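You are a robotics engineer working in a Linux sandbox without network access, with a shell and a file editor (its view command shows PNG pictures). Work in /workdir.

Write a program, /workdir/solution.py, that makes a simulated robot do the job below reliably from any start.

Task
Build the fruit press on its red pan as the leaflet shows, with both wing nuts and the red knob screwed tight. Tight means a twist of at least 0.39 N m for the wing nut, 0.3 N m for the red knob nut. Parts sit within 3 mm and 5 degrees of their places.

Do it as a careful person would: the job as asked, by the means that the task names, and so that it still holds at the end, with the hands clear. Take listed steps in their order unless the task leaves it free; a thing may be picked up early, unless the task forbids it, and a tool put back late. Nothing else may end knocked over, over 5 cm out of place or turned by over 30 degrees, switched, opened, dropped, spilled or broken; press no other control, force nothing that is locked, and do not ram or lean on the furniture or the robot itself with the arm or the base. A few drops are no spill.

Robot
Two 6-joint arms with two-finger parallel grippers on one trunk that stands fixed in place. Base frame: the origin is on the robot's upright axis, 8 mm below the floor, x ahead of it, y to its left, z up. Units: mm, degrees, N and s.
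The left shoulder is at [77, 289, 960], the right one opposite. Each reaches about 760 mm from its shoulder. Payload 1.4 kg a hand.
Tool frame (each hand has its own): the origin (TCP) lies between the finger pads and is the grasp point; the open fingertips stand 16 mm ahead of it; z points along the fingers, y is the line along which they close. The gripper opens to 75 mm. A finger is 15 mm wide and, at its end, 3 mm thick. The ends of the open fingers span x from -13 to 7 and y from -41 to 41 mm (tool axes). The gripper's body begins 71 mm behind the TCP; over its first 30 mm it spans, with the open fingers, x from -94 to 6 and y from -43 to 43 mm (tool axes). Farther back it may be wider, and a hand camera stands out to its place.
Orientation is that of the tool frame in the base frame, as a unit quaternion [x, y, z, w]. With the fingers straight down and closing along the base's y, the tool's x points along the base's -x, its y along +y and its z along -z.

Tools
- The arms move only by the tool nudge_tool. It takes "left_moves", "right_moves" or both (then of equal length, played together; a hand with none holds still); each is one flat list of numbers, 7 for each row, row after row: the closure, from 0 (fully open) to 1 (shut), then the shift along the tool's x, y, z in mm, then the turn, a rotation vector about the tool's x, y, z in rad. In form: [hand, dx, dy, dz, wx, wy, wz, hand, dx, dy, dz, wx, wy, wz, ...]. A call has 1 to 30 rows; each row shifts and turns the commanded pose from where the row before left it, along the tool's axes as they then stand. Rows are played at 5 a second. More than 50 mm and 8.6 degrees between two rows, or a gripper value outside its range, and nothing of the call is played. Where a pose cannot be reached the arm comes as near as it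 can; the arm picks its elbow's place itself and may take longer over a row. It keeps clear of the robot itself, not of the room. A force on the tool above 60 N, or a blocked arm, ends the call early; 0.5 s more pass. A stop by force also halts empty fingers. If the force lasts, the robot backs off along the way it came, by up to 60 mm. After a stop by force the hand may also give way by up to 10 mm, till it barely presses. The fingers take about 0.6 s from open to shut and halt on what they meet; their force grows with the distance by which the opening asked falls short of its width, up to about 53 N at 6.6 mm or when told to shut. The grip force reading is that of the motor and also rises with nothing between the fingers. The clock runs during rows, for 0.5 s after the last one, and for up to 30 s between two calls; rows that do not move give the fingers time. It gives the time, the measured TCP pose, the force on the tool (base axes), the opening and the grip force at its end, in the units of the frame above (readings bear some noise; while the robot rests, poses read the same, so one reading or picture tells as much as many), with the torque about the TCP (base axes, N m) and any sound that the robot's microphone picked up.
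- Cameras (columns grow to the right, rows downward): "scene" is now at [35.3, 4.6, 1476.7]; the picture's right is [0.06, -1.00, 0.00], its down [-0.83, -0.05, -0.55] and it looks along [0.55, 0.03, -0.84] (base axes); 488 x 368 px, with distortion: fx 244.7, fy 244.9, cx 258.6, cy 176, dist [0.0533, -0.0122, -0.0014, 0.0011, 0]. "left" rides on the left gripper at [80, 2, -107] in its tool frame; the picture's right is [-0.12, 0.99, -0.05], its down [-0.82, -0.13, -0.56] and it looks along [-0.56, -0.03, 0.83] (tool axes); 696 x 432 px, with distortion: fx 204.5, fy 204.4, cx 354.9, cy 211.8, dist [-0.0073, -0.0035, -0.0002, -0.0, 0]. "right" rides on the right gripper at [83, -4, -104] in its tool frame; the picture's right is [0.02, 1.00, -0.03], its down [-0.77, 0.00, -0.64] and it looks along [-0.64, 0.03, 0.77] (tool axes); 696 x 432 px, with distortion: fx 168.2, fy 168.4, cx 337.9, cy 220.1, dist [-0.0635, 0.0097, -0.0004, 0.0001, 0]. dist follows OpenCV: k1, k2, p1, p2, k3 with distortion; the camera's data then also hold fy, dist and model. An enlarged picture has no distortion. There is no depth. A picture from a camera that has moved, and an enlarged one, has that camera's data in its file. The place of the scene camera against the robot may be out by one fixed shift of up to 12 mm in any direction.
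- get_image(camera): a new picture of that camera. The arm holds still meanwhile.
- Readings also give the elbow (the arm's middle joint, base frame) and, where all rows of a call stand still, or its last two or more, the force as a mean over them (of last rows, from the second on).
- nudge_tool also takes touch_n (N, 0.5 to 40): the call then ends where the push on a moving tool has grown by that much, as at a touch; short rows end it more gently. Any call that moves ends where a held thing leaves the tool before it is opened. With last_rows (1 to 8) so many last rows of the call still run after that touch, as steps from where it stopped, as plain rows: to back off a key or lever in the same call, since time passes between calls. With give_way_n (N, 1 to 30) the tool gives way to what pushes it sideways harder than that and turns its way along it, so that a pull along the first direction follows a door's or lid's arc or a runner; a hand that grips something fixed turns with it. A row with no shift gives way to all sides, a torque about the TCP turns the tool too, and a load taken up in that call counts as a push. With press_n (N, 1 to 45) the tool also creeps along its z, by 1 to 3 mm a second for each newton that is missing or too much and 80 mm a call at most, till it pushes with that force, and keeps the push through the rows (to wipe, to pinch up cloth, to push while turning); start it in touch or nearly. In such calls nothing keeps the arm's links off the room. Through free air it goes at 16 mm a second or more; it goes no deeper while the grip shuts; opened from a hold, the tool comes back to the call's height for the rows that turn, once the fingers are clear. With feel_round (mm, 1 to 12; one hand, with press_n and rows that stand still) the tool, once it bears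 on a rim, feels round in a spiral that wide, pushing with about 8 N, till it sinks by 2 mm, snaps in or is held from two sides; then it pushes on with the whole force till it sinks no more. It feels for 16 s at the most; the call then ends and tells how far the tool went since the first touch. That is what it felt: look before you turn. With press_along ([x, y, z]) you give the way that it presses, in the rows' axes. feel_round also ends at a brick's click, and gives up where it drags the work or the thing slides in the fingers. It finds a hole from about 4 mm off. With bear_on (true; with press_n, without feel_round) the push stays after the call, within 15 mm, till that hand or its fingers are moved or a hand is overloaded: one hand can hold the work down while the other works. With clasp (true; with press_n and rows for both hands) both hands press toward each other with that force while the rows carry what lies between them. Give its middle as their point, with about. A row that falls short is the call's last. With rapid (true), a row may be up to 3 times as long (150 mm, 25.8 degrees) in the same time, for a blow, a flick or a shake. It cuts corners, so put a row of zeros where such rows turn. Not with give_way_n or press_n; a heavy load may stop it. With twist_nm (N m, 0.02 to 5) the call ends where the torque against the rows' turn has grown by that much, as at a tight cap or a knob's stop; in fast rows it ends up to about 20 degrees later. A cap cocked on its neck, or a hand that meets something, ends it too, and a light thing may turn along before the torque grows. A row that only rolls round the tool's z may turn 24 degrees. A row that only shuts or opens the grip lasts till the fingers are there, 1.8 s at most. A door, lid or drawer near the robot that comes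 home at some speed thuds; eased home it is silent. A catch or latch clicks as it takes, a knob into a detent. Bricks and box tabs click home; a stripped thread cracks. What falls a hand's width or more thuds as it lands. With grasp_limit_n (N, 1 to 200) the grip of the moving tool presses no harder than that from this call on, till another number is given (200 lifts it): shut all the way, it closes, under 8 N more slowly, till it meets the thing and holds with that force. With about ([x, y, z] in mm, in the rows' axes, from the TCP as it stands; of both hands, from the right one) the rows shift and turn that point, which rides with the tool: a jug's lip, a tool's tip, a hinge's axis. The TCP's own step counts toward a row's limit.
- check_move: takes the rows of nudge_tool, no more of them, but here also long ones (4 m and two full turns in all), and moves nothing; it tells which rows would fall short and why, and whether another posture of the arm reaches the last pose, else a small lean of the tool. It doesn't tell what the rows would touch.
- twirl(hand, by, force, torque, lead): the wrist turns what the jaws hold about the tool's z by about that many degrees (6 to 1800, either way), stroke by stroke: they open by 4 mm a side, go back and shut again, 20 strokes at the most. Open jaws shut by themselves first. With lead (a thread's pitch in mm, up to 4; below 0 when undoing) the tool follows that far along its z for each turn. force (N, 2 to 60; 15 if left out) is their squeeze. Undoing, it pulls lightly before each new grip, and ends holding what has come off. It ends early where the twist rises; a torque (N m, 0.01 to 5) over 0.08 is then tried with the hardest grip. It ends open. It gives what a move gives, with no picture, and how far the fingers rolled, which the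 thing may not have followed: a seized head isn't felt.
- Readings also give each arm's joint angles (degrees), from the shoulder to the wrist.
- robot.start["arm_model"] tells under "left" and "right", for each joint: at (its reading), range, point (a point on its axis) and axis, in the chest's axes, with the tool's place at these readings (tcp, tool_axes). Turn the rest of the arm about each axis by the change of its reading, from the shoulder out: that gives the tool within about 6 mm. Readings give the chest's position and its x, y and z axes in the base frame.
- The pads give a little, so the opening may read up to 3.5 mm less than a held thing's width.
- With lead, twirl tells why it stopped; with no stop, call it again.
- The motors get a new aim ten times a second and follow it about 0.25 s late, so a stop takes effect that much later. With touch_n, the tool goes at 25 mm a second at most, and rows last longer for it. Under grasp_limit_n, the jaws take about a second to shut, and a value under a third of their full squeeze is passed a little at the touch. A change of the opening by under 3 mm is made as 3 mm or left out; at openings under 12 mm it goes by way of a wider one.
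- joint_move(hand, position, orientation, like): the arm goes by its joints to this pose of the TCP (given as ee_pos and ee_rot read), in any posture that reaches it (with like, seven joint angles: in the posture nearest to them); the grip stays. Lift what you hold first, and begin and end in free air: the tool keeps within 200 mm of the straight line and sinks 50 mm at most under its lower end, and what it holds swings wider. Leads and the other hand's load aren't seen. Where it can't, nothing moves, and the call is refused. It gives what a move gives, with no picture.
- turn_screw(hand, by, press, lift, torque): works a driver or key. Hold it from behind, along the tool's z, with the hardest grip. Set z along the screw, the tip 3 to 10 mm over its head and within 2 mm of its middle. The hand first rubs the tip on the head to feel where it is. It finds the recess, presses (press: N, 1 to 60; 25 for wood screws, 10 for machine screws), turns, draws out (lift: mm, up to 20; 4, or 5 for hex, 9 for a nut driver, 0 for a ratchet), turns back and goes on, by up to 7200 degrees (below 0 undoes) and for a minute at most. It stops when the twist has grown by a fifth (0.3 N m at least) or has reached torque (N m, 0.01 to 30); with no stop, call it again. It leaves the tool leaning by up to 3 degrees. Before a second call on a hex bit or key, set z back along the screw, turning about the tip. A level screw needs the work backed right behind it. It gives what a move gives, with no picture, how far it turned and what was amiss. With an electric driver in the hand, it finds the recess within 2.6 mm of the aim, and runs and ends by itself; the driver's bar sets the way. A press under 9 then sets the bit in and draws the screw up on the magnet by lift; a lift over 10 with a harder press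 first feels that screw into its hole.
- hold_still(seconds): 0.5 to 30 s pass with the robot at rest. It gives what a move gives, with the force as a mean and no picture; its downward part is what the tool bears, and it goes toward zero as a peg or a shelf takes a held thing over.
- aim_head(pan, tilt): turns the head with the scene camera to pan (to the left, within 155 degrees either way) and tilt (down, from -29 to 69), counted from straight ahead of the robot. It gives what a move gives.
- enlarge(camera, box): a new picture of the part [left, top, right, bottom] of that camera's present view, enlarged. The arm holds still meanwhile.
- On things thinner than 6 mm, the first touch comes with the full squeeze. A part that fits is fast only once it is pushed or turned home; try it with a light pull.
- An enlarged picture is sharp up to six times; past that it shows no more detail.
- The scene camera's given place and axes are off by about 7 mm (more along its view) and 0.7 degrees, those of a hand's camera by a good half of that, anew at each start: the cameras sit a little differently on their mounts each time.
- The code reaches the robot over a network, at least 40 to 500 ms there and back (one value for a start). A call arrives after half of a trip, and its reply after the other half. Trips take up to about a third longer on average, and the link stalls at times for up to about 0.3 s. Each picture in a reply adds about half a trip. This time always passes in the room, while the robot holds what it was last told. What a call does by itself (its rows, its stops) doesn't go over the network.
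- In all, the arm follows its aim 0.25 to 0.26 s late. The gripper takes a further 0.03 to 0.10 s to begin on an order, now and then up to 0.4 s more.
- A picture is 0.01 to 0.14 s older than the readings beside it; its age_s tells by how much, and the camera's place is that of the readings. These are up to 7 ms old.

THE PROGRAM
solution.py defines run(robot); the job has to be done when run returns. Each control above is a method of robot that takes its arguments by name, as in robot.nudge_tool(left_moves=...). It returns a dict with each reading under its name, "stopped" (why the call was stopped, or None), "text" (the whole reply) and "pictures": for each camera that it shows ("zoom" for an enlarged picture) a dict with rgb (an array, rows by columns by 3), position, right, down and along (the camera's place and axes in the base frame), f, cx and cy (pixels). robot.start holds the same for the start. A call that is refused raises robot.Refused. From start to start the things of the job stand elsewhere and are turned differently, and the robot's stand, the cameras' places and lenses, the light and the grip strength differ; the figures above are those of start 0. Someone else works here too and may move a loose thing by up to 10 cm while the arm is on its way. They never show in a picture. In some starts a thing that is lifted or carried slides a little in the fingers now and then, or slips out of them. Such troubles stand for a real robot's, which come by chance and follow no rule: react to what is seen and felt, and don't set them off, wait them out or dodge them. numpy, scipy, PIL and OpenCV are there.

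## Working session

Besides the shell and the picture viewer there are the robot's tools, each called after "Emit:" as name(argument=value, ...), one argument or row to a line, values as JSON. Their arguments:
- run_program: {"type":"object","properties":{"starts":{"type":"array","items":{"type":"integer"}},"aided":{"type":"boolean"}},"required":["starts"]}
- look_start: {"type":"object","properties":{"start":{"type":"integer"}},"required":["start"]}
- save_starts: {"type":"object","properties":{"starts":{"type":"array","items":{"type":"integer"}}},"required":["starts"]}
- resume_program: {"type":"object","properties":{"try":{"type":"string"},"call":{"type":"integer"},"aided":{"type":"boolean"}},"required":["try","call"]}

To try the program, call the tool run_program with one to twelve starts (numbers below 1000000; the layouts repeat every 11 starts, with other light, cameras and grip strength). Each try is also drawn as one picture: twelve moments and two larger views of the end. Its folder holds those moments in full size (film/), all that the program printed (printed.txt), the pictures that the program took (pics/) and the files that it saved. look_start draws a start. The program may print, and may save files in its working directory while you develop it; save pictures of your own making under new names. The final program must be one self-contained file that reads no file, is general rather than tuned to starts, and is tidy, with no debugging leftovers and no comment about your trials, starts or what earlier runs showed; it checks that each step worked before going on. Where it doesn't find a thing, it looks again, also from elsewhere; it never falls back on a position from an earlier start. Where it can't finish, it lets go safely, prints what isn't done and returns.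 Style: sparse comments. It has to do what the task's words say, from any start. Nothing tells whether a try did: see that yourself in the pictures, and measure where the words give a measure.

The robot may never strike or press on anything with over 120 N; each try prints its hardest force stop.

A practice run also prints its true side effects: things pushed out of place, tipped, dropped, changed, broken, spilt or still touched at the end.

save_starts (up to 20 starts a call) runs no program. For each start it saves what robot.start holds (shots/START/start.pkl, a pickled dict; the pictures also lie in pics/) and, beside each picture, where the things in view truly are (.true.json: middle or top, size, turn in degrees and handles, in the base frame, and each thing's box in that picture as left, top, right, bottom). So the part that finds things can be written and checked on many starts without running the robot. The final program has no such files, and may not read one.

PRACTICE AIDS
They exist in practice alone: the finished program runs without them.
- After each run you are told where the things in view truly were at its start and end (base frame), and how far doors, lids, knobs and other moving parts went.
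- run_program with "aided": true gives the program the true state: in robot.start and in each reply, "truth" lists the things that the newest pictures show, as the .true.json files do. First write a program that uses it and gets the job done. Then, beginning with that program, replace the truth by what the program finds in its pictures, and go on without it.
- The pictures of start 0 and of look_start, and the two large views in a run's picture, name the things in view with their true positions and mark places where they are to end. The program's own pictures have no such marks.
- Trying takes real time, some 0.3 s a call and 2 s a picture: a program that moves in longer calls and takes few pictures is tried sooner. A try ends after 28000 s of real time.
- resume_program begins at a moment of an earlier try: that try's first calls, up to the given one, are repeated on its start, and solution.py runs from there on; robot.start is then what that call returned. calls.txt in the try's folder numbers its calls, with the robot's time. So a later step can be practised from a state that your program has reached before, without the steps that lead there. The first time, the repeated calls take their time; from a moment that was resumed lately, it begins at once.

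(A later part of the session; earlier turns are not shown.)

```bash
cd /workdir && cat src/shapes.py src/survey.py
```

```text
ROD, ROD_TOP, PAN_FLOOR, TRAY = 88.55, 164.0, 17.0, 5.2


def pan_shape():
    def rim(inset, z):
        arc = polygon(51.4 - inset, z, 24)[:7] + [64.9, 27.6, 0]
        return np.vstack([arc, arc[::-1] * [-1, 1, 1], arc * [-1, -1, 1], arc[::-1] * [1, -1, 1]])

    shape = Shape(4)
    shape.solid(rim(4, -PAN_FLOOR), rim(2.1, -8.3), rim(0, 0))
    shape.loops(rim(0, 9.6), rim(2.1, -8.3))
    edges = [rim(0, 0), rim(0, 9.6), rim(4.3, 9.6), rim(7, 0)]
    corners = [0, 3, 6, 7, 10, 13, 14, 17, 20, 21, 24, 27]
    for a, b in zip(corners, np.roll(corners, 1)):
        shape.solid(*[edge[[a, b]] for edge in edges])
    for spout in (0, np.pi):
        shape.solid(*[turned(oblong(-13, 13, 77, 99, z), spout) for z in (-7, 8)])
    for x in (-ROD, ROD):
        shape.round([x, 0, 0], [x, 0, ROD_TOP], 4.6)
        for radius, z in (4.6, 0), (4.6, 146), (3.7, ROD_TOP):
            shape.circle(radius, z, (x, 0))
    return shape


def add_eyes(shape, radius, height, neck, root):
    for side in (-1, 1):
        shape.post(radius, 0, height, (side * ROD, 0), 5.2)
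        low, high = [oblong(side * root, side * (ROD - np.sqrt(radius ** 2 - neck ** 2)), -neck, neck, z) for z in (0, height)]
        shape.solid(low, high)
        shape.lines([*low[::2], *high[::2]], [*low[1::2], *high[1::2]])


def band_shape(inner, outer, eye_height, pockets):
    shape = Shape()
    edges = [octagon(apothem, z) for apothem in (inner, outer) for z in (0, 16.3)]
    shape.loops(*edges)
    shape.lines([*edges[0], *edges[2]], [*edges[1], *edges[3]])
    for k in range(8):
        shape.solid(*[edge[[k - 1, k]] for edge in edges])
        if pockets:
            shape.loops(turned(oblong(46, 58.4, -16.5, 16.5, 16.3), k * np.pi / 4))
    add_eyes(shape, 11.1, eye_height, 6.3, outer)
    return shape


def stave_shape():
    shape = Shape()
    low, high = [oblong(-15.8, 15.8, -5.5, 5.5, z) for z in (2.7, 90.4)]
    foot, top = [oblong(-14, 14, -3.8, 3.8, z) for z in (0, 93.1)]
    shape.solid(foot, low, high, top)
    shape.loops(low, high, top)
    shape.lines(low, high)
    return shape


def turned_shape(step, *posts, bore=0):
    shape = Shape(step)
    for post in posts:
        shape.post(*post, bore=bore)
    return shape


def beam_shape():
    shape = turned_shape(3, (15.7, 0, 21.5), (11.1, 64.4, 68.3))
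    add_eyes(shape, 12, 14, 9.8, 12.3)
    shape.round([0, 0, 21.5], [0, 0, 64.4], 7.2)
    shape.prism(square(5.6, 68.3), square(5.25, 81))
    shape.round([0, 0, 81], [0, 0, 92], 3.5)
    shape.circle(2.9, 92)
    return shape


def nut_shape():
    shape = turned_shape(1.5, (9.4, 0, 12.1), bore=4.9)
    wing = np.array([[9, 0, 3.2], [19.2, 0, 10.2], [21, 0, 22], [13, 0, 22], [9, 0, 12.4]])
    for angle in (0, np.pi):
        shape.prism(turned(wing - [0, 2.05, 0], angle), turned(wing + [0, 2.05, 0], angle))
    return shape


def handle_shape():
    shape = Shape(2)
    shape.prism(square(11.9, 0), square(11.9, 12.4))
    shape.loops(square(6.6, 12.4))
    for way in polygon(1, 0, 4):
        shape.round(11.9 * way + 7.2 * UP, 37 * way + 7.2 * UP, 4.1)
        shape.post(7.25, 3.6, 11, 43.8 * way[:2])
        shape.solid(polygon(7.25, 11, 12, 43.8 * way), polygon(3.7, 14.6, 12, 43.8 * way))
        shape.circle(3.7, 14.6, 43.8 * way[:2])
    return shape


SHAPES = {
    "pan": pan_shape(),
    "ring": band_shape(43.4, 61, 10.3, True),
    "hoop": band_shape(59.2, 61.9, 16, False),
    "stave": stave_shape(),
    "long sleeve": turned_shape(2, (8.75, 0, 60.4), bore=5.15),
    "short sleeve": turned_shape(2, (8.75, 0, 41.5), bore=5.15),
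    "plate": turned_shape(3, (42.1, 0, 13.2), (18.5, 15, 18.7), (10.2, 19, 122.6)),
    "beam": beam_shape(),
    "nut": nut_shape(),
    "handle": handle_shape(),
    "knob": turned_shape(1.5, (8, 0, 7), (15, 7, 18.2)),
}
SYMMETRY = {"pan": 2, "ring": 2, "hoop": 2, "stave": 2, "beam": 2, "nut": 2, "handle": 4}
TIPPED = {"stave": [(90, 0), (90, 90)], "long sleeve": [(90, 0)], "short sleeve": [(90, 0)], "plate": [(106, 0)],
          "beam": [(95, 0)], "nut": [(109, 0), (90, 0)], "knob": [(45, 0), (90, 0)]}
REVERSIBLE = ("stave", "long sleeve", "short sleeve")


def finger_shape():
    """The finger on the tool's +y side with the jaws shut."""
    shape = Shape()
    cuts = [np.array([[back, inner, z], [5.5, inner, z], [5.5, front, z], [max(back, -12), front, z], [back, rear, z]])
            for z, back, inner, front, rear in [(15.5, -7, 0, 3, 3), (0, -20.5, 0, 5, 4), (-12, -31, 0, 9, 5),
                                                (-35, -54, 1, 20, 8), (-46, -72, 2, 27, 12), (-52, -98, 2, 30, 20),
                                                (-70, -98, 2, 30, 20)]]
    for a, b in zip(cuts, cuts[1:]):
        shape.solid(a, b)
    return shape


def palm_shape(camera):
    shape = Shape(7)
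    shape.solid(oblong(-95, 6, -44, 44, -56), oblong(-95, 6, -44, 44, -90))
    shape.solid(oblong(-95, -70, -17, 17, -90), oblong(-95, -70, -17, 17, -112))
    shape.round([-44, 0, -90], [-44, 0, -180], 30)
    x, y, z = camera
    shape.solid(*[oblong(x - 14, x + 18, y - 14, y + 14, z + dz) for dz in (4, -30)])
    shape.solid(*[oblong(-20, x, min(y, 0) - 12, max(y, 0) + 12, z + dz) for dz in (-10, -24)])
    return shape


FINGER = finger_shape()
LINK = Shape()
LINK.solid(polygon(28, -45, 6), polygon(52, 0, 6), polygon(28, 45, 6))
MIRROR = np.diag([1.0, -1, 1, 1])


def jaws(tool, width):
    return [(FINGER, tool @ side @ pose([0, width / 2, 0])) for side in (np.eye(4), MIRROR)]


COUNTS = {"ring": 1, "hoop": 1, "plate": 1, "beam": 1, "handle": 1, "knob": 1, "nut": 2, "stave": 8,
          "long sleeve": 2, "short sleeve": 2}
ALIKE = [["ring", "hoop"], ["plate"], ["beam"], ["handle"], ["knob"], ["nut"], ["stave"], ["long sleeve", "short sleeve"]]
BENCH = np.array([[150, -640], [870, 620]])
LEVEL, ASKEW = [8, 8, 2, 0.004, 0.004, 0.3], [5, 5, 2, 0.05, 0.05, 0.2]
PLINTH = Shape(10)
PLINTH.solid(oblong(-300, 0, -425, 425, -60), oblong(-300, 0, -425, 425, 0))
PLINTH.lines(*[np.array([[0, y, 0], [0, y, -60]]) for y in (-400, 400)])


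def turns(kind, step, lying=False):
    """Yaws that tell a part's attitudes apart."""
    count = 1 + (kind in REVERSIBLE) if lying else SYMMETRY.get(kind)
    return np.arange(0, 2 * np.pi / count - 1e-6, np.radians(step)) if count else [0.0]


def best_views(views, point, radius, number):
    """The views that show the place around the point best, from different sides."""
    probes = point + np.vstack([polygon(radius, 15, 8), polygon(radius / 2, 40, 4)])
    worth = []
    for view in views:
        uv, depth = view.project(probes)
        seen = view.inside(uv) & (depth > 30)
        for other, at in view.blocks:
            if seen.any():
                seen &= ~other.hides(apply(inv(at), probes), apply(inv(at), view.eye), 0)
        worth.append(seen.mean() ** 2 * min(1.5, view.f / np.linalg.norm(view.eye - point)))
    worth, ways, chosen = np.array(worth), unit([view.eye - point for view in views]), []
    while len(chosen) < number and worth.max() > 0.06:
        k = worth.argmax()
        chosen.append(views[k])
        worth *= np.clip(np.linalg.norm(ways - ways[k], axis=1) / 0.5, 0, 1)
    return chosen


def tones(rgb):
    return cv2.GaussianBlur(np.log(rgb.astype(np.float32) + 20), (0, 0), 1.5)


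def roughness(picture):
    return np.hypot(*[norm(slope) for slope in np.gradient(picture, axis=(0, 1))])


class Thing:
    def __init__(self, kind, shape, place):
        self.kind, self.shape, self.pose = kind, shape, place
        self.home, self.seat = place, None

    @property
    def at(self):
        return self.pose[:3, 3]

    def corners(self):
        return apply(self.pose, self.shape.corners)

    def around(self, margin):
        """Points that enclose the part with a margin."""
        return np.vstack([self.corners() + margin * way for way in [*np.eye(3), *-np.eye(3)]])

    def variants(self, count):
        """Its pose, and if that would show, the same turned by count small steps either way."""
        if self.kind not in SYMMETRY and not tipped(self.pose):
            return self.pose[None]
        middle = self.corners().mean(axis=0)
        step = 2 / norm((self.corners() - middle)[:, :2]).max()
        return upright(middle, step * np.arange(-count, count + 1)) @ pose(-middle) @ self.pose


class World:
    """The parts, and the table that they stand on."""

    def __init__(self):
        self.things, self.shapes, self.size, self.table = [], dict(SHAPES), 1.0, 742.0
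        self.clutter, self.flats, self.plinth = np.zeros((0, 3)), np.zeros((0, 3)), pose([154, 0, 857])
        self.clearings, self.letdowns, self.backdrop = np.zeros((0, 3)), [], None

    @property
    def pan(self):
        return self.things[0]

    def of(self, kind):
        return [thing for thing in self.things if thing.kind == kind]

    def missing(self, kind):
        return COUNTS[kind] - len(self.of(kind))

    def doubt(self, kind, place):
        """How often a part of this kind has given trouble at this place."""
        middle = self.shapes[kind].corners.mean(axis=0)
        return sum(kind == other and norm(apply(place, middle) - apply(at, middle)) < 8 for other, at in self.letdowns)

    def blocks(self, *but):
        return [(thing.shape, thing.pose) for thing in self.things if thing not in but]

    def built(self):
        return [thing for thing in self.things if thing is self.pan or thing.seat]

    def loose(self):
        return [thing for thing in self.things[1:] if not thing.seat]

    def press(self):
        """The pan and what has been put on it, as one shape in the pan's frame."""
        shape = Shape()
        for thing in self.built():
            shape.add(thing.shape, inv(self.pan.pose) @ thing.pose)
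        return shape

    def proud(self, thing, seat):
        """How much higher a part sits in its seat than those that are already on the press do in theirs."""
        def rise(part, place):
            return np.mean(part.corners()[:, 2] - apply(self.pan.pose @ place, part.shape.corners)[:, 2])

        return rise(thing, seat.place) - np.median([0.7] + [rise(other, other.seat.place) for other in self.built()[1:]])

    def move_press(self, place):
        change = place @ inv(self.pan.pose)
        for thing in self.built():
            thing.pose = change @ thing.pose

    def resize(self, size):
        self.size = size
        self.shapes = {kind: shape.scaled(size) for kind, shape in SHAPES.items()}
        for thing in self.things:
            thing.shape = self.shapes[thing.kind]

    def rest(self, kind):
        """Heights above the table at which a part may stand."""
        return {"pan": [PAN_FLOOR * self.size], "beam": [12.2 * self.size]}.get(kind, [TRAY, 0.0])

    def possible(self, kind, place, scene):
        """Whether a part can be at the place: not inside another, nor where the scene shows only the bare room."""
        shape = self.shapes[kind]
        if any(np.mean(thing.shape.distance(apply(inv(thing.pose) @ place, shape.core)) < 1) > 0.05
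               for thing in self.things if norm(thing.at - place[:3, 3]) < 250):
            return False
        if scene.fresh is None:
            return True
        points, _, share = visible(shape, place, scene, self.blocks())
        u, v = scene.project(points)[0].astype(int).T
        return share < 0.25 or scene.fresh[v, u].mean() > 0.65

    def attitudes(self, kind):
        """The ways in which a part may stand or lie on a flat top."""
        corners, ways = self.shapes[kind].corners, [np.eye(4)]
        for tip, spin in np.radians(TIPPED.get(kind, [])):
            turn = rot_x(tip) @ rot_z(spin)
            ways.append(pose(-np.r_[turn[:2] @ corners.mean(axis=0), (corners @ turn[2]).min()], turn))
        return ways

    def proposals(self, kind, views, area, heights, number, attitude=np.eye(4)):
        """Likely places of a part within the area, the best first."""
        shape, found = self.shapes[kind], []
        radius = norm(apply(attitude, shape.corners)[:, :2]).max()
        cell = 4.0 if kind == "pan" else 3.0 if radius > 80 else 2.0
        counts = np.ceil((area[1] - area[0]) / (90 * cell)).astype(int)
        tile = (area[1] - area[0]) / counts
        for index in np.ndindex(*counts):
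            middle = np.r_[area[0] + tile * (np.array(index) + 0.5), self.table]
            own = best_views(views, middle, 0.4 * tile.max(), 2 if radius > 40 else 4)
            places = [upright(middle + UP * z, yaw) @ attitude for z in heights
                      for yaw in turns(kind, min(12, np.degrees(1.8 * cell / radius)), tipped(attitude))]
            if own:
                scores = scan(shape, places, own, cell, int(tile.max() / 2 / cell) + 2, most=60)
                found += peaks(scores, places, cell, number)
        free = (place for _, place in sorted(found, key=lambda f: -f[0]) if self.possible(kind, place, views[0]))
        return list(itertools.islice(free, number))

    def pin_down(self, kind, place, views):
        """Fits a part that stands or lies near the place."""
        thing, lying = Thing(kind, self.shapes[kind], place), tipped(place)
        middle, low = thing.corners()[:, :2].mean(axis=0), thing.corners()[:, 2].min()
        blocks = [block for block in self.blocks() if norm(block[1][:3, 3] - thing.at) < 250]
        views = best_views(views, np.r_[middle, low], 0.6 * norm(thing.corners()[:, :2] - middle).max(), 6)
        if not views:
            return Fit(place, 0.0, 0.0, 1.0)
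        heights = np.arange(0, 22, TRAY) if lying else self.rest(kind)
        places = np.vstack([raised(thing.variants(2), self.table + z - low) for z in heights])
        start = peaks(scan(thing.shape, places, views[:4], 1.3, 6, blocks=blocks), places, 1.3, 1)[0][1]
        return refine(thing.shape, start, views, ASKEW if lying else LEVEL, blocks, (3, 2, 1.2, 0.7)[not lying:])

    def find(self, kinds, views, area, least, spare=5, lying=False):
        """Adds the missing parts of these kinds, as far as the views show them."""
        worth = lambda found: merit(found[1]) - 0.05 * self.doubt(found[0], found[1].pose)
        fits = [(kind, self.pin_down(kind, place, views)) for kind in kinds if self.missing(kind)
                for attitude in self.attitudes(kind)[:None if lying else 1]
                for place in self.proposals(kind, views, area, [np.mean(self.rest(kind))],
                                            2 * self.missing(kind) + spare, attitude)]
        still_open = lambda found: self.missing(found[0]) and self.possible(found[0], found[1].pose, views[0])
        while fits := list(filter(still_open, fits)):
            kind, best = max(fits, key=worth)
            if worth((kind, best)) < least:
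                return
            thing = Thing(kind, self.shapes[kind], best.pose)
            self.things.append(thing)
            fits = [(kind, self.pin_down(kind, fit.pose, views) if norm(fit.pose[:3, 3] - thing.at) < 70 else fit)
                    for kind, fit in filter(still_open, fits)]

    def find_plinth(self, views):
        """The front edge of the robot's own stand, which may overhang the table."""
        axes = np.eye(3)[::2]
        place = peaks(scan(PLINTH, [self.plinth], views, 3, 7, axes), [self.plinth], 3, 1, axes)[0][1]
        self.plinth = refine(PLINTH, place, views, [5, 0.01, 5, 0.01, 0.0001, 0.01], widths=(3, 2)).pose

    def find_pan(self, scene, views):
        """The pan gives the table's height and the size of all parts."""
        rough = likeliest(SHAPES["pan"], self.proposals("pan", [scene], BENCH, [5, 17, 35], 3), [scene],
                          [10, 10, 30, 0.01, 0.01, 0.2], (), widths=(6, 4, 2.5, 1.5)).pose
        own = best_views(views, rough[:3, 3], 70, 10)
        trials = [(size, pose(scene.eye + size * (rough[:3, 3] - scene.eye), rough[:3, :3])) for size in np.arange(0.89, 1.13, 0.005)]
        size, place = max(trials, key=lambda t: scan(SHAPES["pan"].scaled(t[0]), [t[1]], own, 3.0).item())
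        for heights in range(-24, 25, 6), [0]:
            fit = likeliest(SHAPES["pan"].scaled(size), raised(place, heights), own, [5, 5, 5, 0.02, 0.02, 0.05, 0.02], (),
                            widths=(3, 2, 1.2, 0.7))
            size, place = size * fit.size, fit.pose
        if fit.quality < 0.3:
            raise Trouble("the pan is not in sight")
        self.resize(size)
        self.things.append(Thing("pan", self.shapes["pan"], place))
        self.table = place[2, 3] - PAN_FLOOR * size

    def level(self, views):
        """Refits what has been found, and gives the change of frame that makes the table level."""
        rows, wanted, weights, sizes = [], [], [], []
        for thing in self.things:
            radius = np.abs(thing.shape.corners).max()
            own = best_views(views, thing.at, 0.6 * radius, 10)
            fit = refine(thing.shape, thing.pose, own, [3, 3, 5, 0.02, 0.02, 0.05, 0.01], self.blocks(thing), (2, 1.2, 0.7))
            thing.pose = fit.pose
            if radius > 90:
                sizes.append(fit.size)
            normal = fit.pose[:3, 2]
            rows += [[1, *(thing.at[:2] - [450, 0])], [0, 1, 0], [0, 0, 1]]
            wanted += [thing.at[2] - self.rest(thing.kind)[0], -normal[0], -normal[1]]
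            weights += [1 / 0.6, radius / 0.6, radius / 0.6]
        rows, wanted, weights = np.array(rows), np.array(wanted), np.array(weights)
        trust = weights
        for _ in range(8):
            plane = np.linalg.lstsq(rows * trust[:, None], wanted * trust, rcond=None)[0]
            trust = weights / np.hypot(1, weights * (rows @ plane - wanted))
        self.resize(self.size * np.median(sizes))
        self.table = plane[0]
        pivot = pose([450, 0, plane[0]])
        change = nudged(pivot, np.array([0, 0, 0, -plane[2], plane[1], 0])) @ inv(pivot)
        for thing in self.things:
            thing.pose = upright(apply(change, thing.at), yaw_of(change @ thing.pose))
        for view in views:
            view.rebase(change)
        self.clutter, self.plinth = apply(change, self.clutter), change @ self.plinth
        return change

    def remember(self, scene):
        """Keeps a picture of the room with the parts left out."""
        parts = np.zeros(scene.valid.shape, np.uint8)
        for thing in self.things:
            for solid in thing.shape.solids:
                cv2.fillConvexPoly(parts, cv2.convexHull(np.int32(scene.project(apply(thing.pose, solid.corners))[0])), 1)
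        self.backdrop = tones(scene.rgb), parts > 0

    def changes(self, scene):
        """Where the scene shows anything but the bare room."""
        room, unknown = self.backdrop
        change = roughness(tones(scene.rgb) - room)
        return ndimage.binary_dilation((change > max(0.012, 3.5 * np.median(change)) + 0.15 * roughness(room)) | unknown,
                                       iterations=4)

    def tidy(self):
        """Keeps those points of the clutter that belong to something else that stands on the table."""
        points = self.clutter[(self.clutter[:, 2] > self.table + 16) & (self.clutter[:, 0] > 250)]
        for thing in self.things:
            points = points[thing.shape.distance(apply(inv(thing.pose), points)) > 20]
        self.clutter = points[(norm(points[:, None] - points) < 45).sum(axis=1) >= 4]

    def find_flats(self, scene):
        """Bare patches of table or tray among the parts, and the wider ones that the large parts will leave."""
        grid = np.moveaxis(np.mgrid[BENCH[0, 0]:BENCH[1, 0], BENCH[0, 1]:BENCH[1, 1]], 0, -1)
        uv = scene.project(np.dstack([grid, np.full(grid.shape[:2], self.table + 2)]))[0]
        plan = cv2.remap(scene.rgb, uv.astype(np.float32), None, cv2.INTER_LINEAR)
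        rough = roughness(plan := tones(plan)) > 0.045
        among = np.zeros(rough.shape, np.uint8)
        outline = cv2.convexHull(np.int32([thing.at[1::-1] - BENCH[0, ::-1] for thing in self.things]))
        cv2.fillConvexPoly(among, outline, 1)
        cv2.fillConvexPoly(among, cv2.convexHull(np.int32(self.pan.corners()[:, 1::-1] - BENCH[0, ::-1])), 0)
        flat = (ndimage.distance_transform_edt(scene.inside(uv) & ~rough) > 21) & (among > 0) & (grid % 6 == 0).all(axis=2)
        green = plan[..., 1] - plan[..., 0]
        tray = green[tuple(np.int32(self.of("hoop")[0].at[:2] - BENCH[0]))]
        on_tray = green[flat] > (tray + np.percentile(green[flat], 20)) / 2
        self.flats = np.c_[grid[flat], self.table + TRAY * on_tray]
        self.clearings = np.array([self.of(kind)[0].at for kind in ("ring", "hoop", "plate")])
```

```bash
cd /workdir && cat dev/hook.py tmp/t13.py tmp/x1.py dev/lg.sh; ls runs | tail -30; ls runs/031_start21 | head -40
```

```text
import pickle, time, traceback, os
np.set_printoptions(precision=1, suppress=True, linewidth=220)
LOG = open('log.txt', 'w', buffering=1); T0 = time.time()
class Spy:
    def __init__(s, robot, n=0): s._r, s.start, s.Refused, s.n, s.t, s.truth = robot, robot.start, robot.Refused, n, 0, None
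    def __getattr__(s, name):
        def call(**k):
            r = getattr(s._r, name)(**k); s.n += 1; s.t = r.get('time_s', s.t); s.last = r
            if r.get('truth'): s.truth = r['truth']
            extra = [l for l in r['text'].split('\n') if not l.startswith(('time_s', 'left_', 'right_', 'chest', 'head pan', 'left joints', 'right joints', 'truth', 'stops so far'))]
            if name not in ('enlarge', 'get_image') and (r.get('stopped') or extra): log('  !!', name, r.get('stopped'), str(extra)[:300])
            return r
        return call
SPY = None
def log(*a): print(f'{SPY.n:4d} {SPY.t:5.0f} {time.time()-T0:5.0f}', *a, file=LOG)
def pg(a, b):
    g = gap(a, b); return f'{g[:3]}{np.degrees(g[3:])}'
def after(cls, name, fn):
    old = getattr(cls, name)
    def new(s, *a, **k):
        r = old(s, *a, **k); fn(s, r, *a); return r
    setattr(cls, name, new)
def vd(v): return dict(jpg=cv2.imencode('.jpg', v.rgb, [1, 93])[1], f=v.f, centre=v.centre, pose=v.pose)
def state(job):
    w, rig = job.world, job.rig; m = job.move
    return dict(n=SPY.n, scene=rig.scene, lens=rig.lens, arms={h: {k: v for k, v in a.__dict__.items() if k not in ('rig', 'palm')} for h, a in rig.arms.items()},
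        world={k: getattr(w, k) for k in ('size', 'table', 'clutter', 'flats', 'plinth', 'clearings', 'letdowns')}, homes=[t.home for t in w.things], last=job.last and job.last.thing in w.things and mv(w, job.last), things=[(t.kind, t.pose, t.seat and tuple(t.seat)) for t in w.things], grip=job.grip, spot=job.spot, bench=job.eyes.bench,
        move=m and mv(w, m))
def mv(w, m): return (m.cost, m.arm.hand, w.things.index(m.thing), tuple(m.grasp), *m[4:])
def save(job, tag=''):
    pickle.dump(state(job) | dict(backdrop=getattr(job, 'packed', None)), open(f'state{SPY.n}.pkl', 'wb')); log('STATE', SPY.n, tag)
def restore(robot, S):
    job = Job.__new__(Job); rig = job.rig = Rig.__new__(Rig); w = job.world = World(); rig.robot, rig.scene, rig.lens, rig.arms, rig.reply = robot, S['scene'], S['lens'], {}, None
    for h, d in S['arms'].items():
        a = rig.arms[h] = Arm.__new__(Arm); a.__dict__.update(d); a.rig = rig; a.palm = palm_shape(a.mount[:3, 3])
    w.__dict__.update(S['world']); w.resize(w.size)
    for k, p, s in S['things']:
        t = Thing(k, w.shapes[k], p); w.things.append(t)
        t.seat = s and min((x for g in seats(w.size) for x in g if x.kind == k), key=lambda x: norm(x.place[:3, 3] - s[1][:3, 3]))
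    m = S['move']; job.move = m and Move(m[0], rig.arms[m[1]], w.things[m[2]], Grasp(*m[3]), *m[4:]); job.grip = S['grip']; job.spot = S.get('spot'); job.eyes = Eyes(rig, w)
    m = S.get('last'); job.last = Move(m[0], rig.arms[m[1]], w.things[m[2]], Grasp(*m[3]), *m[4:]) if m else None
    job.eyes.bench = S.get('bench', job.eyes.bench)
    if S.get('backdrop') is not None: w.backdrop = tones(cv2.imdecode(S['backdrop'][0], 1)), cv2.imdecode(S['backdrop'][1], 0) > 0
    job.packed = S.get('backdrop')
    for t, h in zip(w.things, S.get('homes', [])): t.home = h
    return job
JOB = None; VIEWS = []
def keep(tag, thing, fit):
    if os.path.exists(f'look{SPY.n}_{tag}.pkl'): return
    pickle.dump(dict(views=[vd(v) for v in VIEWS], state=state(JOB), thing=JOB.world.things.index(thing), fit=tuple(fit), truth=SPY.truth), open(f'look{SPY.n}_{tag}.pkl', 'wb'))
def qual(fit): return f'q{fit.quality:.2f} s{fit.seen:.1f}'
def _look(s, r, *a): VIEWS[:] = r
after(Eyes, 'look', _look)
after(Eyes, 'survey', lambda s, r: log('survey size %.3f' % s.world.size, len(s.world.things)))
after(World, 'remember', lambda s, r, v: setattr(JOB, 'packed', (cv2.imencode('.jpg', v.rgb, [1, 97])[1], cv2.imencode('.png', np.uint8(s.backdrop[1]))[1])))
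after(Job, 'survey', lambda s, r: save(s, 'surveyed'))
after(Job, 'fill', lambda s, r, *a: save(s))
after(Screwing, 'run', lambda s, r, *a: save(s.job))
after(Job, 'recover', lambda s, r: save(s, 'recovered'))
def before(cls, name, fn):
    old = getattr(cls, name)
    def new(s, *a, **k):
        fn(s, *a); return old(s, *a, **k)
    setattr(cls, name, new)
def _trouble(s, msg):
    Exception.__init__(s, msg); log('TROUBLE', msg, [f.name for f in traceback.extract_stack()[-8:-1] if f.name != 'new']); print(SPY.n, msg[:70])
    global WOES; WOES += 1
    if WOES > MOST_WOES: raise RuntimeError('too many troubles')
WOES, MOST_WOES, SEEKING = 0, 6, [0]
Trouble.__init__ = _trouble
before(Job, 'recover', lambda s: save(s, 'to recover'))
def _seek(s, spots, views):
    if spots: log('  SEEK', np.array(spots)); pickle.dump(dict(views=[vd(v) for v in views], state=state(s), thing=0, fit=(None,) * 4, truth=SPY.truth), open(f'look{SPY.n}_seek.pkl', 'wb'))
before(Job, 'seek', _seek)
_find = World.find
def find(s, kinds, views, *a):
    n = len(s.things); t0 = time.process_time(); _find(s, kinds, views, *a); SEEKING[0] += time.process_time() - t0
    if SEEKING[0] > 420: raise RuntimeError('seeking too long')
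    if a[1] < 0.45 and kinds not in ALIKE[:3] or len(a) > 3:
        for t in s.things[n:]:
            s.things.remove(t); log('  FOUND', t.kind, t.at, 'up %.2f' % t.pose[2, 2], 'least', a[1], qual(s.pin_down(t.kind, t.pose, views))); s.things.append(t)
World.find = find
after(Eyes, 'anchor', lambda s, r, v: log('    anchor', qual(r), pg(r.pose, s.world.pan.pose)))
after(World, 'move_press', lambda s, r, p: log('    PRESS MOVED', p[:3, 3], np.degrees(yaw_of(p)).round(1)))
after(Eyes, 'in_hand', lambda s, r, a, t, v, *k: (log('    in_hand', qual(r), pg(inv(a.tool()) @ r.pose, inv(a.tool()) @ t.pose)), keep('hand', t, r)))
after(Eyes, 'standing', lambda s, r, t, *a: (log('    standing', qual(r), pg(r.pose, t.pose)), keep('stand', t, r)))
after(Eyes, 'seated', lambda s, r, t, p, *a: (log('  SEATED', t.kind, qual(r), pg(inv(s.world.pan.pose) @ r.pose, p)), keep('seat', t, r)))
after(Planner, 'next_move', lambda s, r, *a: log('MOVE', r[0].thing.kind, r[0].thing.at, r[0].arm.hand, 'direct' if r[1] else 'STAGE', f'cost {r[0].cost:.1f} tilt {np.degrees(np.arcsin(-r[0].grasp.tool[2,0])):.0f} w {r[0].grasp.width:.1f} short {r[0].short:.1f}'))
after(Job, 'pick', lambda s, r, m: log('    gripped', m.arm.width, m.arm.miss(), m.arm.force))
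after(Job, 'aim', lambda s, r, *a: log('    aimed', s.move.arm.miss(), s.move.arm.force))
after(Job, 'sink', lambda s, r, h, *a: log(f'    sink {h:.1f}', s.move.arm.miss(), s.move.arm.force, s.move.arm.width))
after(Arm, 'shake', lambda s, r, *a: log('    SHAKEN'))
def tr(name): return [(t['centre'], t.get('yaw')) for t in SPY.truth or [] if name in t['name']]
after(Screwing, '__init__', lambda s, r, *a: log('SCREW', s.thing.kind, s.arm.hand, np.degrees(s.sweep[2:])))
after(Job, 'descend', lambda s, r, a, *k: log('    descended', pg(a.goal, a.tool()), a.force))
after(Screwing, 'tighten', lambda s, r: log('    held', s.holder.width, pg(s.holder.goal, s.holder.tool()), s.holder.force))
after(Screwing, 'swing', lambda s, r, *a: log(f'    swing {np.degrees(s.azimuth):.0f}', pg(s.arm.goal, s.arm.tool()), s.arm.force, f'tw {s.twist():.2f} w', s.arm.width, 'H', gap(s.holder.goal, s.holder.tool())[[0, 1, 5]] * [1, 1, 57.3]))
after(Screwing, 'stroke', lambda s, r, *a: log('  STROKE', r, pg(inv(s.world.pan.pose) @ s.thing.pose, s.thing.seat.place)))
after(Screwing, 'look', lambda s, r: log('    pan', tr('pan')))
def begin(robot, resume=None):
    global SPY, JOB
    import glob
    S = resume and pickle.load(open(resume, 'rb'))
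    if not S and robot.start['time_s'] > 1:
        Q = {h: fused_joints(h, robot.start) for h in SIDE}
        A = [pickle.load(open(p, 'rb')) for p in sorted(glob.glob('/workdir/runs/*/state*.pkl'), reverse=True)]
        D = [max(np.abs(a['q'] - Q[h]).max() for h, a in S['arms'].items()) for S in A]; S = A[np.argmin(D)]
        print('state', S['n'], min(D)); assert min(D) < 0.01
    SPY = Spy(robot, S['n'] if S else 0)
    JOB = restore(SPY, S) if S else Job(SPY)
    return JOB
def run(robot):
    job=begin(robot); w=job.world
    try:
        if not w.things: job.persist(job.survey)
        elif job.last or job.move: job.recover()
        for group in seats(w.size):
            kind=group[0].kind; P=Planner(job.rig,w,kind); todo=[]
            for s in group:
                own=[t for t in w.of(kind) if t.seat and np.allclose(t.seat.place,s.place)]
                if not own: todo.append(s)
                elif kind in TIGHT and gap(own[0].pose,w.pan.pose@s.place)[2]>1.5: own[0].seat=s; job.persist(lambda: finish(job,P,s))
            for seat in P.order(todo): job.persist(lambda: finish(job,P,seat))
            if 'extra' in globals(): extra(job,kind)
        print('ALL DONE',SPY.n,SPY.t)
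        job.free_hands()
    except Exception as e:
        log(traceback.format_exc()); print('FAILED',repr(e)); save(job)
    if w.things:
        V=job.eyes.look(apply(w.pan.pose,w.press().corners)); keep('end',w.pan,Fit(w.pan.pose,0,0,1))
def probe(job,t,top):
    S=Screwing(job,t); S.take_places(); S.holder.open_to(0,1)
    for k in range(2):
        start,S.grasp=S.next_grip(); S.swing(start,opening=S.gape); S.arm.trim(); S.arm.open_to(0,2); out=[]
        while S.azimuth>S.sweep.low-0.1 and S.twist()<top:
            S.swing(S.azimuth-0.09,3); out.append('%.0f:%.2f'%(np.degrees(start-S.azimuth-S.follow()[1]),S.twist()))
        done=S.twist()>=top
        S.azimuth+=S.follow()[1]; S.arm.goal=S.arm.tool(); S.swing(S.azimuth); out.append('rest %.0f:%.2f'%(np.degrees(start-S.azimuth-S.follow()[1]),S.twist()))
        print(t.kind,S.arm.width,' '.join(out)); log('PROBE',t.kind,S.arm.width,' '.join(out)); S.arm.open_to(S.gape,1); S.look()
        if done: break
    S.leave()
def extra(job,kind):
    w=job.world
    if w.pan.at[1]<0 or w.pan.at[0]<520:
        if kind=='nut':
            for t in sorted(w.of('nut'),key=lambda t:ORDER.index(t)): probe(job,t,0.55)
        if kind=='knob': probe(job,w.of('knob')[0],1.2)
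ORDER=[]
after(Screwing,'run',lambda s,r:ORDER.append(s.thing))
cut -c1-135 /workdir/runs/$1/log.txt | grep -v "anchor\|STROKE F\|w [56][0-9]\.\|w 4[5-7]\.\| pan \[" | awk '{ if ($0 ~ /tw -?0\.0/) n++; else {if (n) print "   ... " n " free"; n=0; print}}'
014_start2
015_start2
016_start0
016_start1
016_start2
016_start4
017_start4
018_start4
019_start4
020_start4
021_start4
022_start4
023_start4
024_start4
025_start4
026_start4
027_start3
027_start5
027_start6
027_start8
028_start1
028_start6
029_start14
029_start16
029_start17
029_start19
031_start11
031_start12
031_start20
031_start21
calls.txt
film
film.png
log.txt
look101_hand.pkl
look112_stand.pkl
look121_hand.pkl
look133_seat.pkl
look139_stand.pkl
look147_hand.pkl
look158_stand.pkl
look166_hand.pkl
look174_seat.pkl
look180_stand.pkl
look188_hand.pkl
look199_stand.pkl
look207_hand.pkl
look216_seat.pkl
look222_stand.pkl
look230_hand.pkl
look241_seat.pkl
look245_stand.pkl
look256_hand.pkl
look266_stand.pkl
look274_hand.pkl
look285_seat.pkl
look291_stand.pkl
look299_hand.pkl
look310_seat.pkl
look314_stand.pkl
look324_hand.pkl
look334_stand.pkl
look342_hand.pkl
look352_seat.pkl
look358_stand.pkl
look368_hand.pkl
look372_hand.pkl
look381_seat.pkl
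look385_stand.pkl
look393_hand.pkl
```

```bash
cd /workdir && tail -130 runs/031_start21/log.txt | cut -c1-200
```

```text
 826  1645  2327     anchor q0.50 s1.0 [ 0.7 -0.1 -0.4][ 0.  0. -0.]
 826  1645  2327     in_hand q0.48 s1.9 [-0.6 -1.5  0.7][ 0.2 -0.9 -0.1]
 829  1653  2333     aimed [ 0.1 -0.7  1.3] [-0.4  0.  -0.8]
 830  1655  2337     sink 5.0 [ 0.7  0.8 -3. ] [ 0.8 -0.3  1.2] 29.0
 831  1656  2339     sink 5.0 [ 0.6  0.8 -2.9] [0.8 0.4 0.9] 29.0
 836  1660  2345     anchor q0.51 s1.0 [ 0.4 -0.1 -0.5][ 0.   0.  -0.1]
 836  1660  2346   SEATED knob q0.54 s2.9 [-0.5 -0.1  5.8][-0.2 -0.3  0. ]
 836  1660  2346 STATE 836 
 836  1660  2346 SCREW knob right [75. 10. 80.]
 841  1673  2353     descended [-0.1  0.6  0.3][ 0.1 -0.2  0.1] [ 0.2 -0.4  0.8]
 845  1678  2358     anchor q0.39 s0.6 [ 0.5 -0.3  0. ][0.  0.  0.1]
 845  1678  2358   SEATED knob q0.46 s1.4 [-0.7 -0.1  5.7][-0.1 -0.4 -0. ]
 845  1678  2358     pan [([547.0, 130.0, 840.0], -99.0)]
 848  1685  2361     descended [ 1.  -0.3 -2. ][-0.2  0.1 -0.4] [ 0.6 -0.3 -0.3]
 849  1686  2362     swing 80 [ 1.  -0.3 -2. ][-0.2  0.1 -0.4] [ 0.2 -0.4  0. ] tw -0.02 w 45.5 H [-0.   0.6  0.1]
 850  1690  2375     swing 10 [-0.6 -0.4 -0.9][-0.1  0.7 -0.6] [0.  0.3 0.1] tw 0.06 w 28.7 H [-0.   0.6  0.1]
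 850  1690  2375   STROKE False [-0.4 -0.   5.5][ -0.    0.  -69.5]
 851  1694  2379     swing 80 [1.4 0.2 2. ][ 0.3 -0.6 -0.2] [-1.2 -0.6  0. ] tw 0.01 w 45.8 H [-0.1  0.6  0.1]
 852  1699  2394     swing 10 [ 0.  -0.1  1.7][-0.8  0.3 -0.5] [3.1 0.5 0.6] tw 0.03 w 29.0 H [-0.1  0.6  0.1]
 852  1699  2394   STROKE False [-0.3 -0.   5.3][  -0.    0. -139.]
 853  1703  2398     swing 80 [-0.1 -0.3  0.2][ 0.1  0.2 -0.1] [-0.9 -0.6  0. ] tw -0.03 w 45.8 H [-0.1  0.6  0.1]
 854  1707  2410     swing 10 [-0.7 -0.3  0.4][-0.2  0.7 -0.4] [-0.1  0.9 -0.8] tw 0.01 w 29.0 H [-0.1  0.6  0.1]
 854  1707  2410   STROKE False [-0.1  0.   5. ][  0.    0.  151.5]
 855  1710  2414     swing 80 [ 0.1 -0.   1.5][-0.   0.2 -0. ] [-4.6 -1.3 -0.9] tw -0.09 w 45.8 H [-0.1  0.6  0.1]
 856  1714  2428     swing 10 [-0.8 -0.2  1.2][-0.4  0.5 -0.6] [ 1.2  0.2 -0.5] tw 0.04 w 29.0 H [-0.1  0.6  0.1]
 856  1714  2428   STROKE False [-0.   0.1  4.8][ 0.   0.  82.1]
 857  1718  2431     swing 80 [ 1.4 -0.6 -0.9][0.1 0.  0.2] [-1.7 -0.6  0.2] tw -0.02 w 45.8 H [-0.1  0.6  0.1]
 858  1722  2446     swing 10 [-0.9  0.2 -0.9][-0.   0.4 -0.7] [ 0.7  0.9 -0.7] tw -0.02 w 29.0 H [-0.1  0.6  0.1]
 858  1722  2446   STROKE False [-0.2  0.   4.5][ 0.   0.  12.8]
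 859  1725  2449     swing 80 [ 0.2 -0.5 -1.6][-0.2  0.  -0.1] [-0.3 -0.4  0. ] tw 0.02 w 45.8 H [-0.1  0.6  0.1]
 860  1729  2464     swing 10 [-1.2  0.2 -1.3][-0.1  0.5 -0.1] [ 0.7  0.3 -0.1] tw -0.01 w 29.0 H [-0.1  0.6  0.1]
 860  1729  2464   STROKE False [-0.4 -0.1  4.3][ -0.    0.  -57.1]
 863  1730  2468     anchor q0.52 s0.2 [-0.4  0.1  0. ][-0.  -0.  -0.4]
 863  1730  2468   SEATED knob q0.50 s0.8 [-0.7  0.1  4. ][ -0.5   1.2 -57.1]
 863  1730  2468     pan [([546.0, 130.0, 840.0], -99.0)]
 864  1735  2471     swing 80 [0.1 0.8 0.1][-0.1 -0.1  0.2] [-1.9 -0.3  0.7] tw -0.02 w 45.8 H [-0.1  0.6  0.1]
 865  1739  2487     swing 10 [ 0.  -0.2  0.2][-0.3 -0.1 -0.1] [-0.3 -0.9 -0.2] tw 0.02 w 29.0 H [-0.1  0.6  0.1]
 865  1739  2487   STROKE False [-0.6  0.2  3.7][  -0.    0. -127.]
 866  1742  2492     swing 80 [-0.4 -0.7 -1.6][-0.1  0.1 -0. ] [-1.2 -0.1  0.4] tw -0.02 w 45.8 H [-0.1  0.6  0.1]
 867  1746  2506     swing 10 [-0.9 -0.6 -1.8][-0.2  0.6 -0. ] [-0.2  0.  -0.5] tw -0.00 w 29.0 H [-0.1  0.6  0.1]
 867  1746  2506   STROKE False [-0.3  0.2  3.5][  0.   0. 163.]
 868  1750  2509     swing 80 [-0.5 -0.9  0.4][0.2 0.1 0.1] [-1.3 -0.9  0.3] tw 0.01 w 45.8 H [-0.1  0.6  0.1]
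 869  1754  2524     swing 10 [-1.7 -0.3  0.5][-0.   0.4 -0.5] [ 1.1  1.1 -0.5] tw -0.06 w 28.7 H [-0.1  0.6  0.1]
 869  1754  2524   STROKE False [-0.3  0.3  3.2][ 0.   0.  93.4]
 870  1757  2528     swing 80 [0.3 0.  1.2][ 0.  -0.2 -0.1] [0.6 0.1 0.2] tw 0.02 w 45.8 H [-0.1  0.6  0.1]
 871  1761  2543     swing 10 [-0.8 -0.1  1.6][-0.5 -0.1 -0.5] [ 0.  -1.5  0.3] tw 0.03 w 28.7 H [-0.1  0.6  0.1]
 871  1761  2543   STROKE False [-0.2  0.3  3. ][ 0.   0.  23.9]
 872  1765  2546     swing 80 [-0.2  0.5  0.6][ 0.2 -0.1  0.2] [-0.9 -0.6 -0.6] tw -0.05 w 45.5 H [-0.1  0.6  0.1]
 873  1769  2561     swing 10 [-0.5 -0.1  0.7][-0.3  0.2 -0.6] [0.  0.1 0.4] tw 0.04 w 28.7 H [-0.1  0.6  0.1]
 873  1769  2561   STROKE False [-0.2  0.3  2.7][ -0.    0.  -45.5]
 874  1772  2564     swing 80 [-0.2  0.  -0.5][-0.1  0.  -0.2] [0.  0.3 0.3] tw 0.01 w 45.8 H [-0.1  0.6  0.1]
 875  1776  2580     swing 10 [-1.   0.2 -0.1][-0.1  0.6 -0.7] [2.1 0.2 0.3] tw 0.06 w 29.0 H [-0.1  0.6  0.1]
 875  1776  2580   STROKE False [-0.3  0.2  2.5][  -0.     0.  -114.9]
 878  1778  2585     anchor q0.50 s0.2 [-1.3 -0.   0. ][ 0.  -0.  -0.7]
 878  1778  2585   SEATED knob q0.52 s0.8 [-0.7 -0.   2.5][0.9 0.1 0. ]
 878  1778  2585     pan [([546.0, 130.0, 840.0], -99.0)]
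 879  1782  2588     swing 80 [0.3 0.5 0.9][-0.1 -0.1  0.3] [-1.6  0.  -0.6] tw -0.04 w 45.8 H [-0.1  0.6  0.1]
 880  1786  2604     swing 10 [ 0.4 -0.5  0.6][-0.3 -0.4 -0.5] [ 0.2  0.  -1. ] tw 0.03 w 28.0 H [-0.1  0.6  0.1]
 880  1786  2604   STROKE False [-0.3  0.1  2.2][ -0.    0.  -69.5]
 881  1790  2608     swing 80 [-0.   0.  -1.3][ 0.3  0.  -0. ] [-1.8 -0.3 -0.3] tw -0.05 w 45.1 H [-0.1  0.6  0.1]
 882  1794  2622     swing 10 [-0.6 -0.1 -1. ][-0.4  0.4 -0.6] [ 1.1 -0.4  0. ] tw -0.04 w 28.7 H [-0.1  0.6  0.1]
 882  1794  2622   STROKE False [-0.2  0.2  2. ][  -0.    0. -139.]
 883  1797  2625     swing 80 [-0.5 -0.7 -0.5][-0.1  0.1  0.1] [-0.6 -0.3 -0.2] tw -0.02 w 45.8 H [-0.1  0.6  0.1]
 884  1801  2645     swing 10 [-1.2 -0.3 -0.2][-0.2  0.4  0.3] [-1.7  0.   0.5] tw 0.02 w 29.0 H [-0.1  0.6  0.1]
 884  1801  2645   STROKE False [-0.2  0.2  1.7][  0.    0.  150.8]
 885  1805  2650     swing 80 [-0.1 -0.2  0.7][-0.1 -0.1 -0.2] [-1.6  0.3  0.9] tw -0.00 w 45.8 H [-0.1  0.6  0.1]
 886  1809  2666     swing 10 [-0.9  0.1  0.7][-0.3  0.  -0.5] [ 1.1  0.5 -0.2] tw 0.03 w 28.0 H [-0.1  0.6  0.1]
 886  1809  2666   STROKE False [-0.3  0.1  1.5][ 0.   0.  81.2]
 887  1812  2670     swing 80 [-0.   0.3 -0.2][-0.  -0.   0.2] [-0.6 -0.2 -0.1] tw -0.01 w 45.1 H [-0.1  0.6  0.1]
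 888  1816  2686     swing 10 [-0.5 -0.1 -0.3][-0.1  0.2 -0.4] [1.4 1.1 0.8] tw 0.00 w 28.7 H [-0.   0.6  0.1]
 888  1816  2686   STROKE False [-0.2  0.2  1.3][ 0.   0.  11.6]
 889  1820  2689     swing 80 [-0.5  0.  -0.4][-0.2  0.1 -0. ] [-0.8  0.  -0.4] tw -0.03 w 45.8 H [-0.1  0.6  0.1]
 890  1824  2704     swing 10 [-0.4  0.2 -0.7][-0.1  0.4 -0.5] [1.7 0.7 0.7] tw -0.00 w 29.0 H [-0.   0.6  0.1]
 890  1824  2704   STROKE False [-0.3  0.1  1. ][ -0.    0.  -57.9]
 893  1825  2709     anchor q0.49 s0.2 [-1.7 -0.5  0. ][ 0.  -0.  -0.5]
 893  1825  2709   SEATED knob q0.49 s0.7 [-0.4 -0.9  1.6][ 0.2 -0.1  0. ]
 893  1825  2709     pan [([546.0, 129.0, 840.0], -99.0)]
 894  1830  2712     swing 80 [ 0.1 -0.4  0.3][ 0.3 -0.2  0.2] [-1.1 -0.2  0.3] tw 0.00 w 45.8 H [-0.1  0.6  0.1]
 895  1834  2728     swing 10 [-0.5 -0.2  0.7][-0.4 -0.  -0. ] [-0.1 -0.5  0.6] tw 0.04 w 28.7 H [-0.   0.6  0.1]
 895  1834  2728   STROKE False [-0.3 -0.9  1.4][ -0.   0. -70.]
 896  1837  2732     swing 80 [ 0.4 -0.4 -0.4][ 0.  -0.  -0.2] [-1.2 -0.6 -0.1] tw 0.00 w 45.8 H [-0.1  0.6  0.1]
 897  1841  2749     swing 10 [-0.3  0.2 -0.4][-0.   0.4 -0.7] [0.5 0.7 0.8] tw 0.04 w 29.0 H [-0.   0.6  0.1]
 897  1841  2749   STROKE False [-0.4 -0.9  1.1][  -0.     0.  -139.3]
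 898  1845  2752     swing 80 [0.1 0.  0.1][-0.1  0.2  0.2] [-0.6  0.   0.3] tw 0.02 w 45.8 H [-0.1  0.6  0.1]
 899  1849  2765     swing 10 [-0.6  0.2  0.5][ 0.1 -0.2 -0.1] [-1.6  0.3  0.4] tw -0.01 w 29.0 H [-0.   0.6  0.1]
 899  1849  2765   STROKE False [-0.6 -1.   0.9][  0.    0.  150.8]
 900  1852  2768     swing 80 [-0.1  0.1 -0.7][ 0.1 -0.   0. ] [-1.4 -1.1 -0.3] tw -0.00 w 45.8 H [-0.   0.6  0.1]
 901  1856  2784     swing 10 [-0.4  0.1 -0.7][-0.2  0.   0.2] [-1.6 -1.2 -0.1] tw 0.03 w 29.0 H [-0.   0.6  0.1]
 901  1856  2784   STROKE False [-0.7 -1.   0.7][ 0.   0.  80.6]
 902  1860  2787     swing 80 [-0.3  0.1 -0.5][ 0.1 -0.2  0.1] [-0.4 -0.7 -0.1] tw 0.02 w 45.8 H [-0.   0.6  0.1]
 903  1864  2801     swing 10 [ 0.1 -0.3  0.2][-0.5 -0.1  0.2] [-2.2 -1.9  0. ] tw 0.05 w 29.0 H [-0.   0.6  0.1]
 903  1864  2801   STROKE False [-0.5 -1.   0.4][ 0.   0.  10.4]
 904  1867  2805     swing 80 [-0.6  0.1 -0.2][ 0.2  0.2 -0.2] [-0.1 -0.1 -0.2] tw 0.02 w 45.8 H [-0.   0.6  0.1]
 905  1871  2819     swing 10 [ 0.3 -0.2  1. ][-0.   0.5 -0.2] [-1.  -0.3 -0.6] tw 0.04 w 29.0 H [-0.   0.6  0.1]
 905  1871  2819   STROKE False [-0.4 -0.9  0.2][ -0.    0.  -59.3]
 908  1872  2823     anchor q0.55 s0.2 [-0.5 -0.1  0. ][ 0.  -0.  -0.2]
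 908  1872  2823   SEATED knob q0.42 s0.6 [-0.3 -1.1  0.4][ -0.9   2.2 -59.3]
 908  1872  2823     pan [([546.0, 129.0, 840.0], -99.0)]
 909  1877  2826     swing 80 [0.1 0.2 2.1][-0.3 -0.2 -0.1] [-1.9 -0.9 -0.8] tw -0.02 w 45.8 H [-0.   0.6  0.1]
 910  1881  2840     swing 10 [-0.1 -0.1  0.9][-0.4 -0.   0.2] [-0.4  0.7  0.3] tw -0.05 w 29.0 H [-0.   0.6  0.1]
 910  1881  2840   STROKE False [-0.3 -1.1  0.1][  -0.     0.  -129.5]
 911  1885  2844     swing 80 [ 0.6  0.3 -0.2][ 0.1 -0.2 -0.1] [1.7 0.1 0.7] tw -0.01 w 45.8 H [-0.   0.6  0.1]
 912  1888  2857     swing 10 [ 0.5 -0.   0.3][-0.5 -0.1  0. ] [-1.  -0.9  0.4] tw 0.01 w 29.0 H [-0.   0.6  0.1]
 912  1888  2857   STROKE False [-0.2 -1.1 -0.1][  0.    0.  160.4]
 913  1892  2861     swing 80 [ 0.5 -0.2 -0.8][0.1 0.  0.2] [-1.1  0.3 -1.3] tw -0.04 w 45.8 H [-0.   0.6  0.1]
 914  1895  2869   !! nudge_tool stopped in row 5 (right hand): the torque grew by the amount asked; the commanded pose is now the measured one ['stopped in row 5 (right hand): the torque grew by the 
 914  1895  2869     swing 10 [0. 0. 0.][0. 0. 0.] [-1.7 -0.9  0.1] tw 0.07 w 29.0 H [-0.1  0.6  0. ]
 917  1900  2885     swing 52 [-0.  -0.3 -1.3][-0.2  0.3 -1.2] [ 0.7 -0.1  0.5] tw 0.16 w 29.0 H [0.8 0.6 0.1]
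 918  1902  2893     swing 41 [ 0.  -0.4 -1.1][-0.2  0.3 -1.6] [-1.1 -3.4  0.4] tw 0.32 w 29.0 H [0.7 0.6 0.1]
 919  1903  2899     swing 35 [ 0.2 -0.3 -0.8][-0.   0.1 -1.8] [ 2.2  0.9 -0.3] tw 0.38 w 29.0 H [0.7 0.6 0.1]
 920  1905  2906     swing 30 [ 0.4 -0.2 -1. ][ 0.  -0.1 -2. ] [2.1 1.3 0.1] tw 0.38 w 29.0 H [0.8 0.6 0.2]
 921  1906  2913     swing 26 [ 0.6 -0.1 -0.8][ 0.1 -0.3 -2.1] [ 3.   0.6 -0.4] tw 0.35 w 29.0 H [0.7 0.5 0.2]
 922  1908  2921     swing 20 [ 0.8 -0.4 -0.9][ 0.1 -0.2 -2.4] [ 2.6 -0.3 -0.1] tw 0.31 w 29.0 H [0.5 0.3 0.4]
 923  1910  2928     swing 14 [ 1.  -0.4 -1. ][ 0.3 -0.8 -2.4] [ 0.9 -1.  -0.7] tw 0.32 w 29.0 H [0.4 0.4 0.5]
 924  1911  2935     swing 10 [ 0.7 -0.4 -0.8][ 0.6 -0.8 -2.5] [ 2.3 -1.4  0.8] tw 0.34 w 29.0 H [0.4 0.3 0.5]
 924  1911  2935     held 4.5 [0.4 0.3 0. ][0.  0.  0.5] [1.  0.7 3.8]
 925  1912  2939     swing 12 [-0.4  0.8 -1.9][ 0.3  0.1 -0.3] [2.9 3.6 0.5] tw -0.08 w 29.0 H [0.4 0.3 0.5]
 925  1912  2939   STROKE False [ 0.4 -0.9 -0.3][ 0.   0.  92.9]
 926  1916  2951     swing 80 [ 1.  -0.9 -1.8][ 0.1  0.2 -0.2] [-0.6 -0.3 -0.3] tw 0.02 w 45.8 H [0.4 0.3 0.5]
 928  1920  2966     swing 69 [ 3.7 -1.1 -1.8][-0.8  0.8 -3.3] [-0.6 -2.4  1.4] tw 0.32 w 28.7 H [-0.1 -0.1  1.5]
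 929  1921  2973     swing 62 [ 4.7 -0.5 -1.9][-0.6  0.8 -4.3] [-1.3 -3.4  1.9] tw 0.53 w 28.7 H [-0.1 -0.5  1.8]
 930  1923  2980     swing 59 [ 5.5 -0.4 -1.8][-0.4  0.5 -4.3] [-1.3 -5.2  1.8] tw 0.66 w 28.7 H [-0.2 -1.   2. ]
 930  1923  2980     held 4.5 [-0.2 -1.   0.3][-0.3  1.1  2. ] [0.8 0.5 0.2]
 931  1924  2984     swing 63 [ 1.   0.9 -1.9][-0.3  0.5 -1.2] [-1.9 -2.4  0.8] tw 0.12 w 28.7 H [ 0.3 -0.7  1.8]
 931  1924  2984   STROKE True [ 1.6  3.  -0.4][ 0.   0.  76.1]
 934  1925  2991     PRESS MOVED [547.3 128.6 769.6] 77.8
 934  1925  2991     anchor q0.41 s0.5 [-0.  0.  0.][-0.  0. -0.]
 934  1925  2992   SEATED knob q0.42 s0.5 [-0.8 -0.4 -0.1][ 1.7 -0.6  0. ]
 934  1925  2992     pan [([542.0, 128.0, 840.0], -102.0)]
 937  1935  3020 STATE 937 
```

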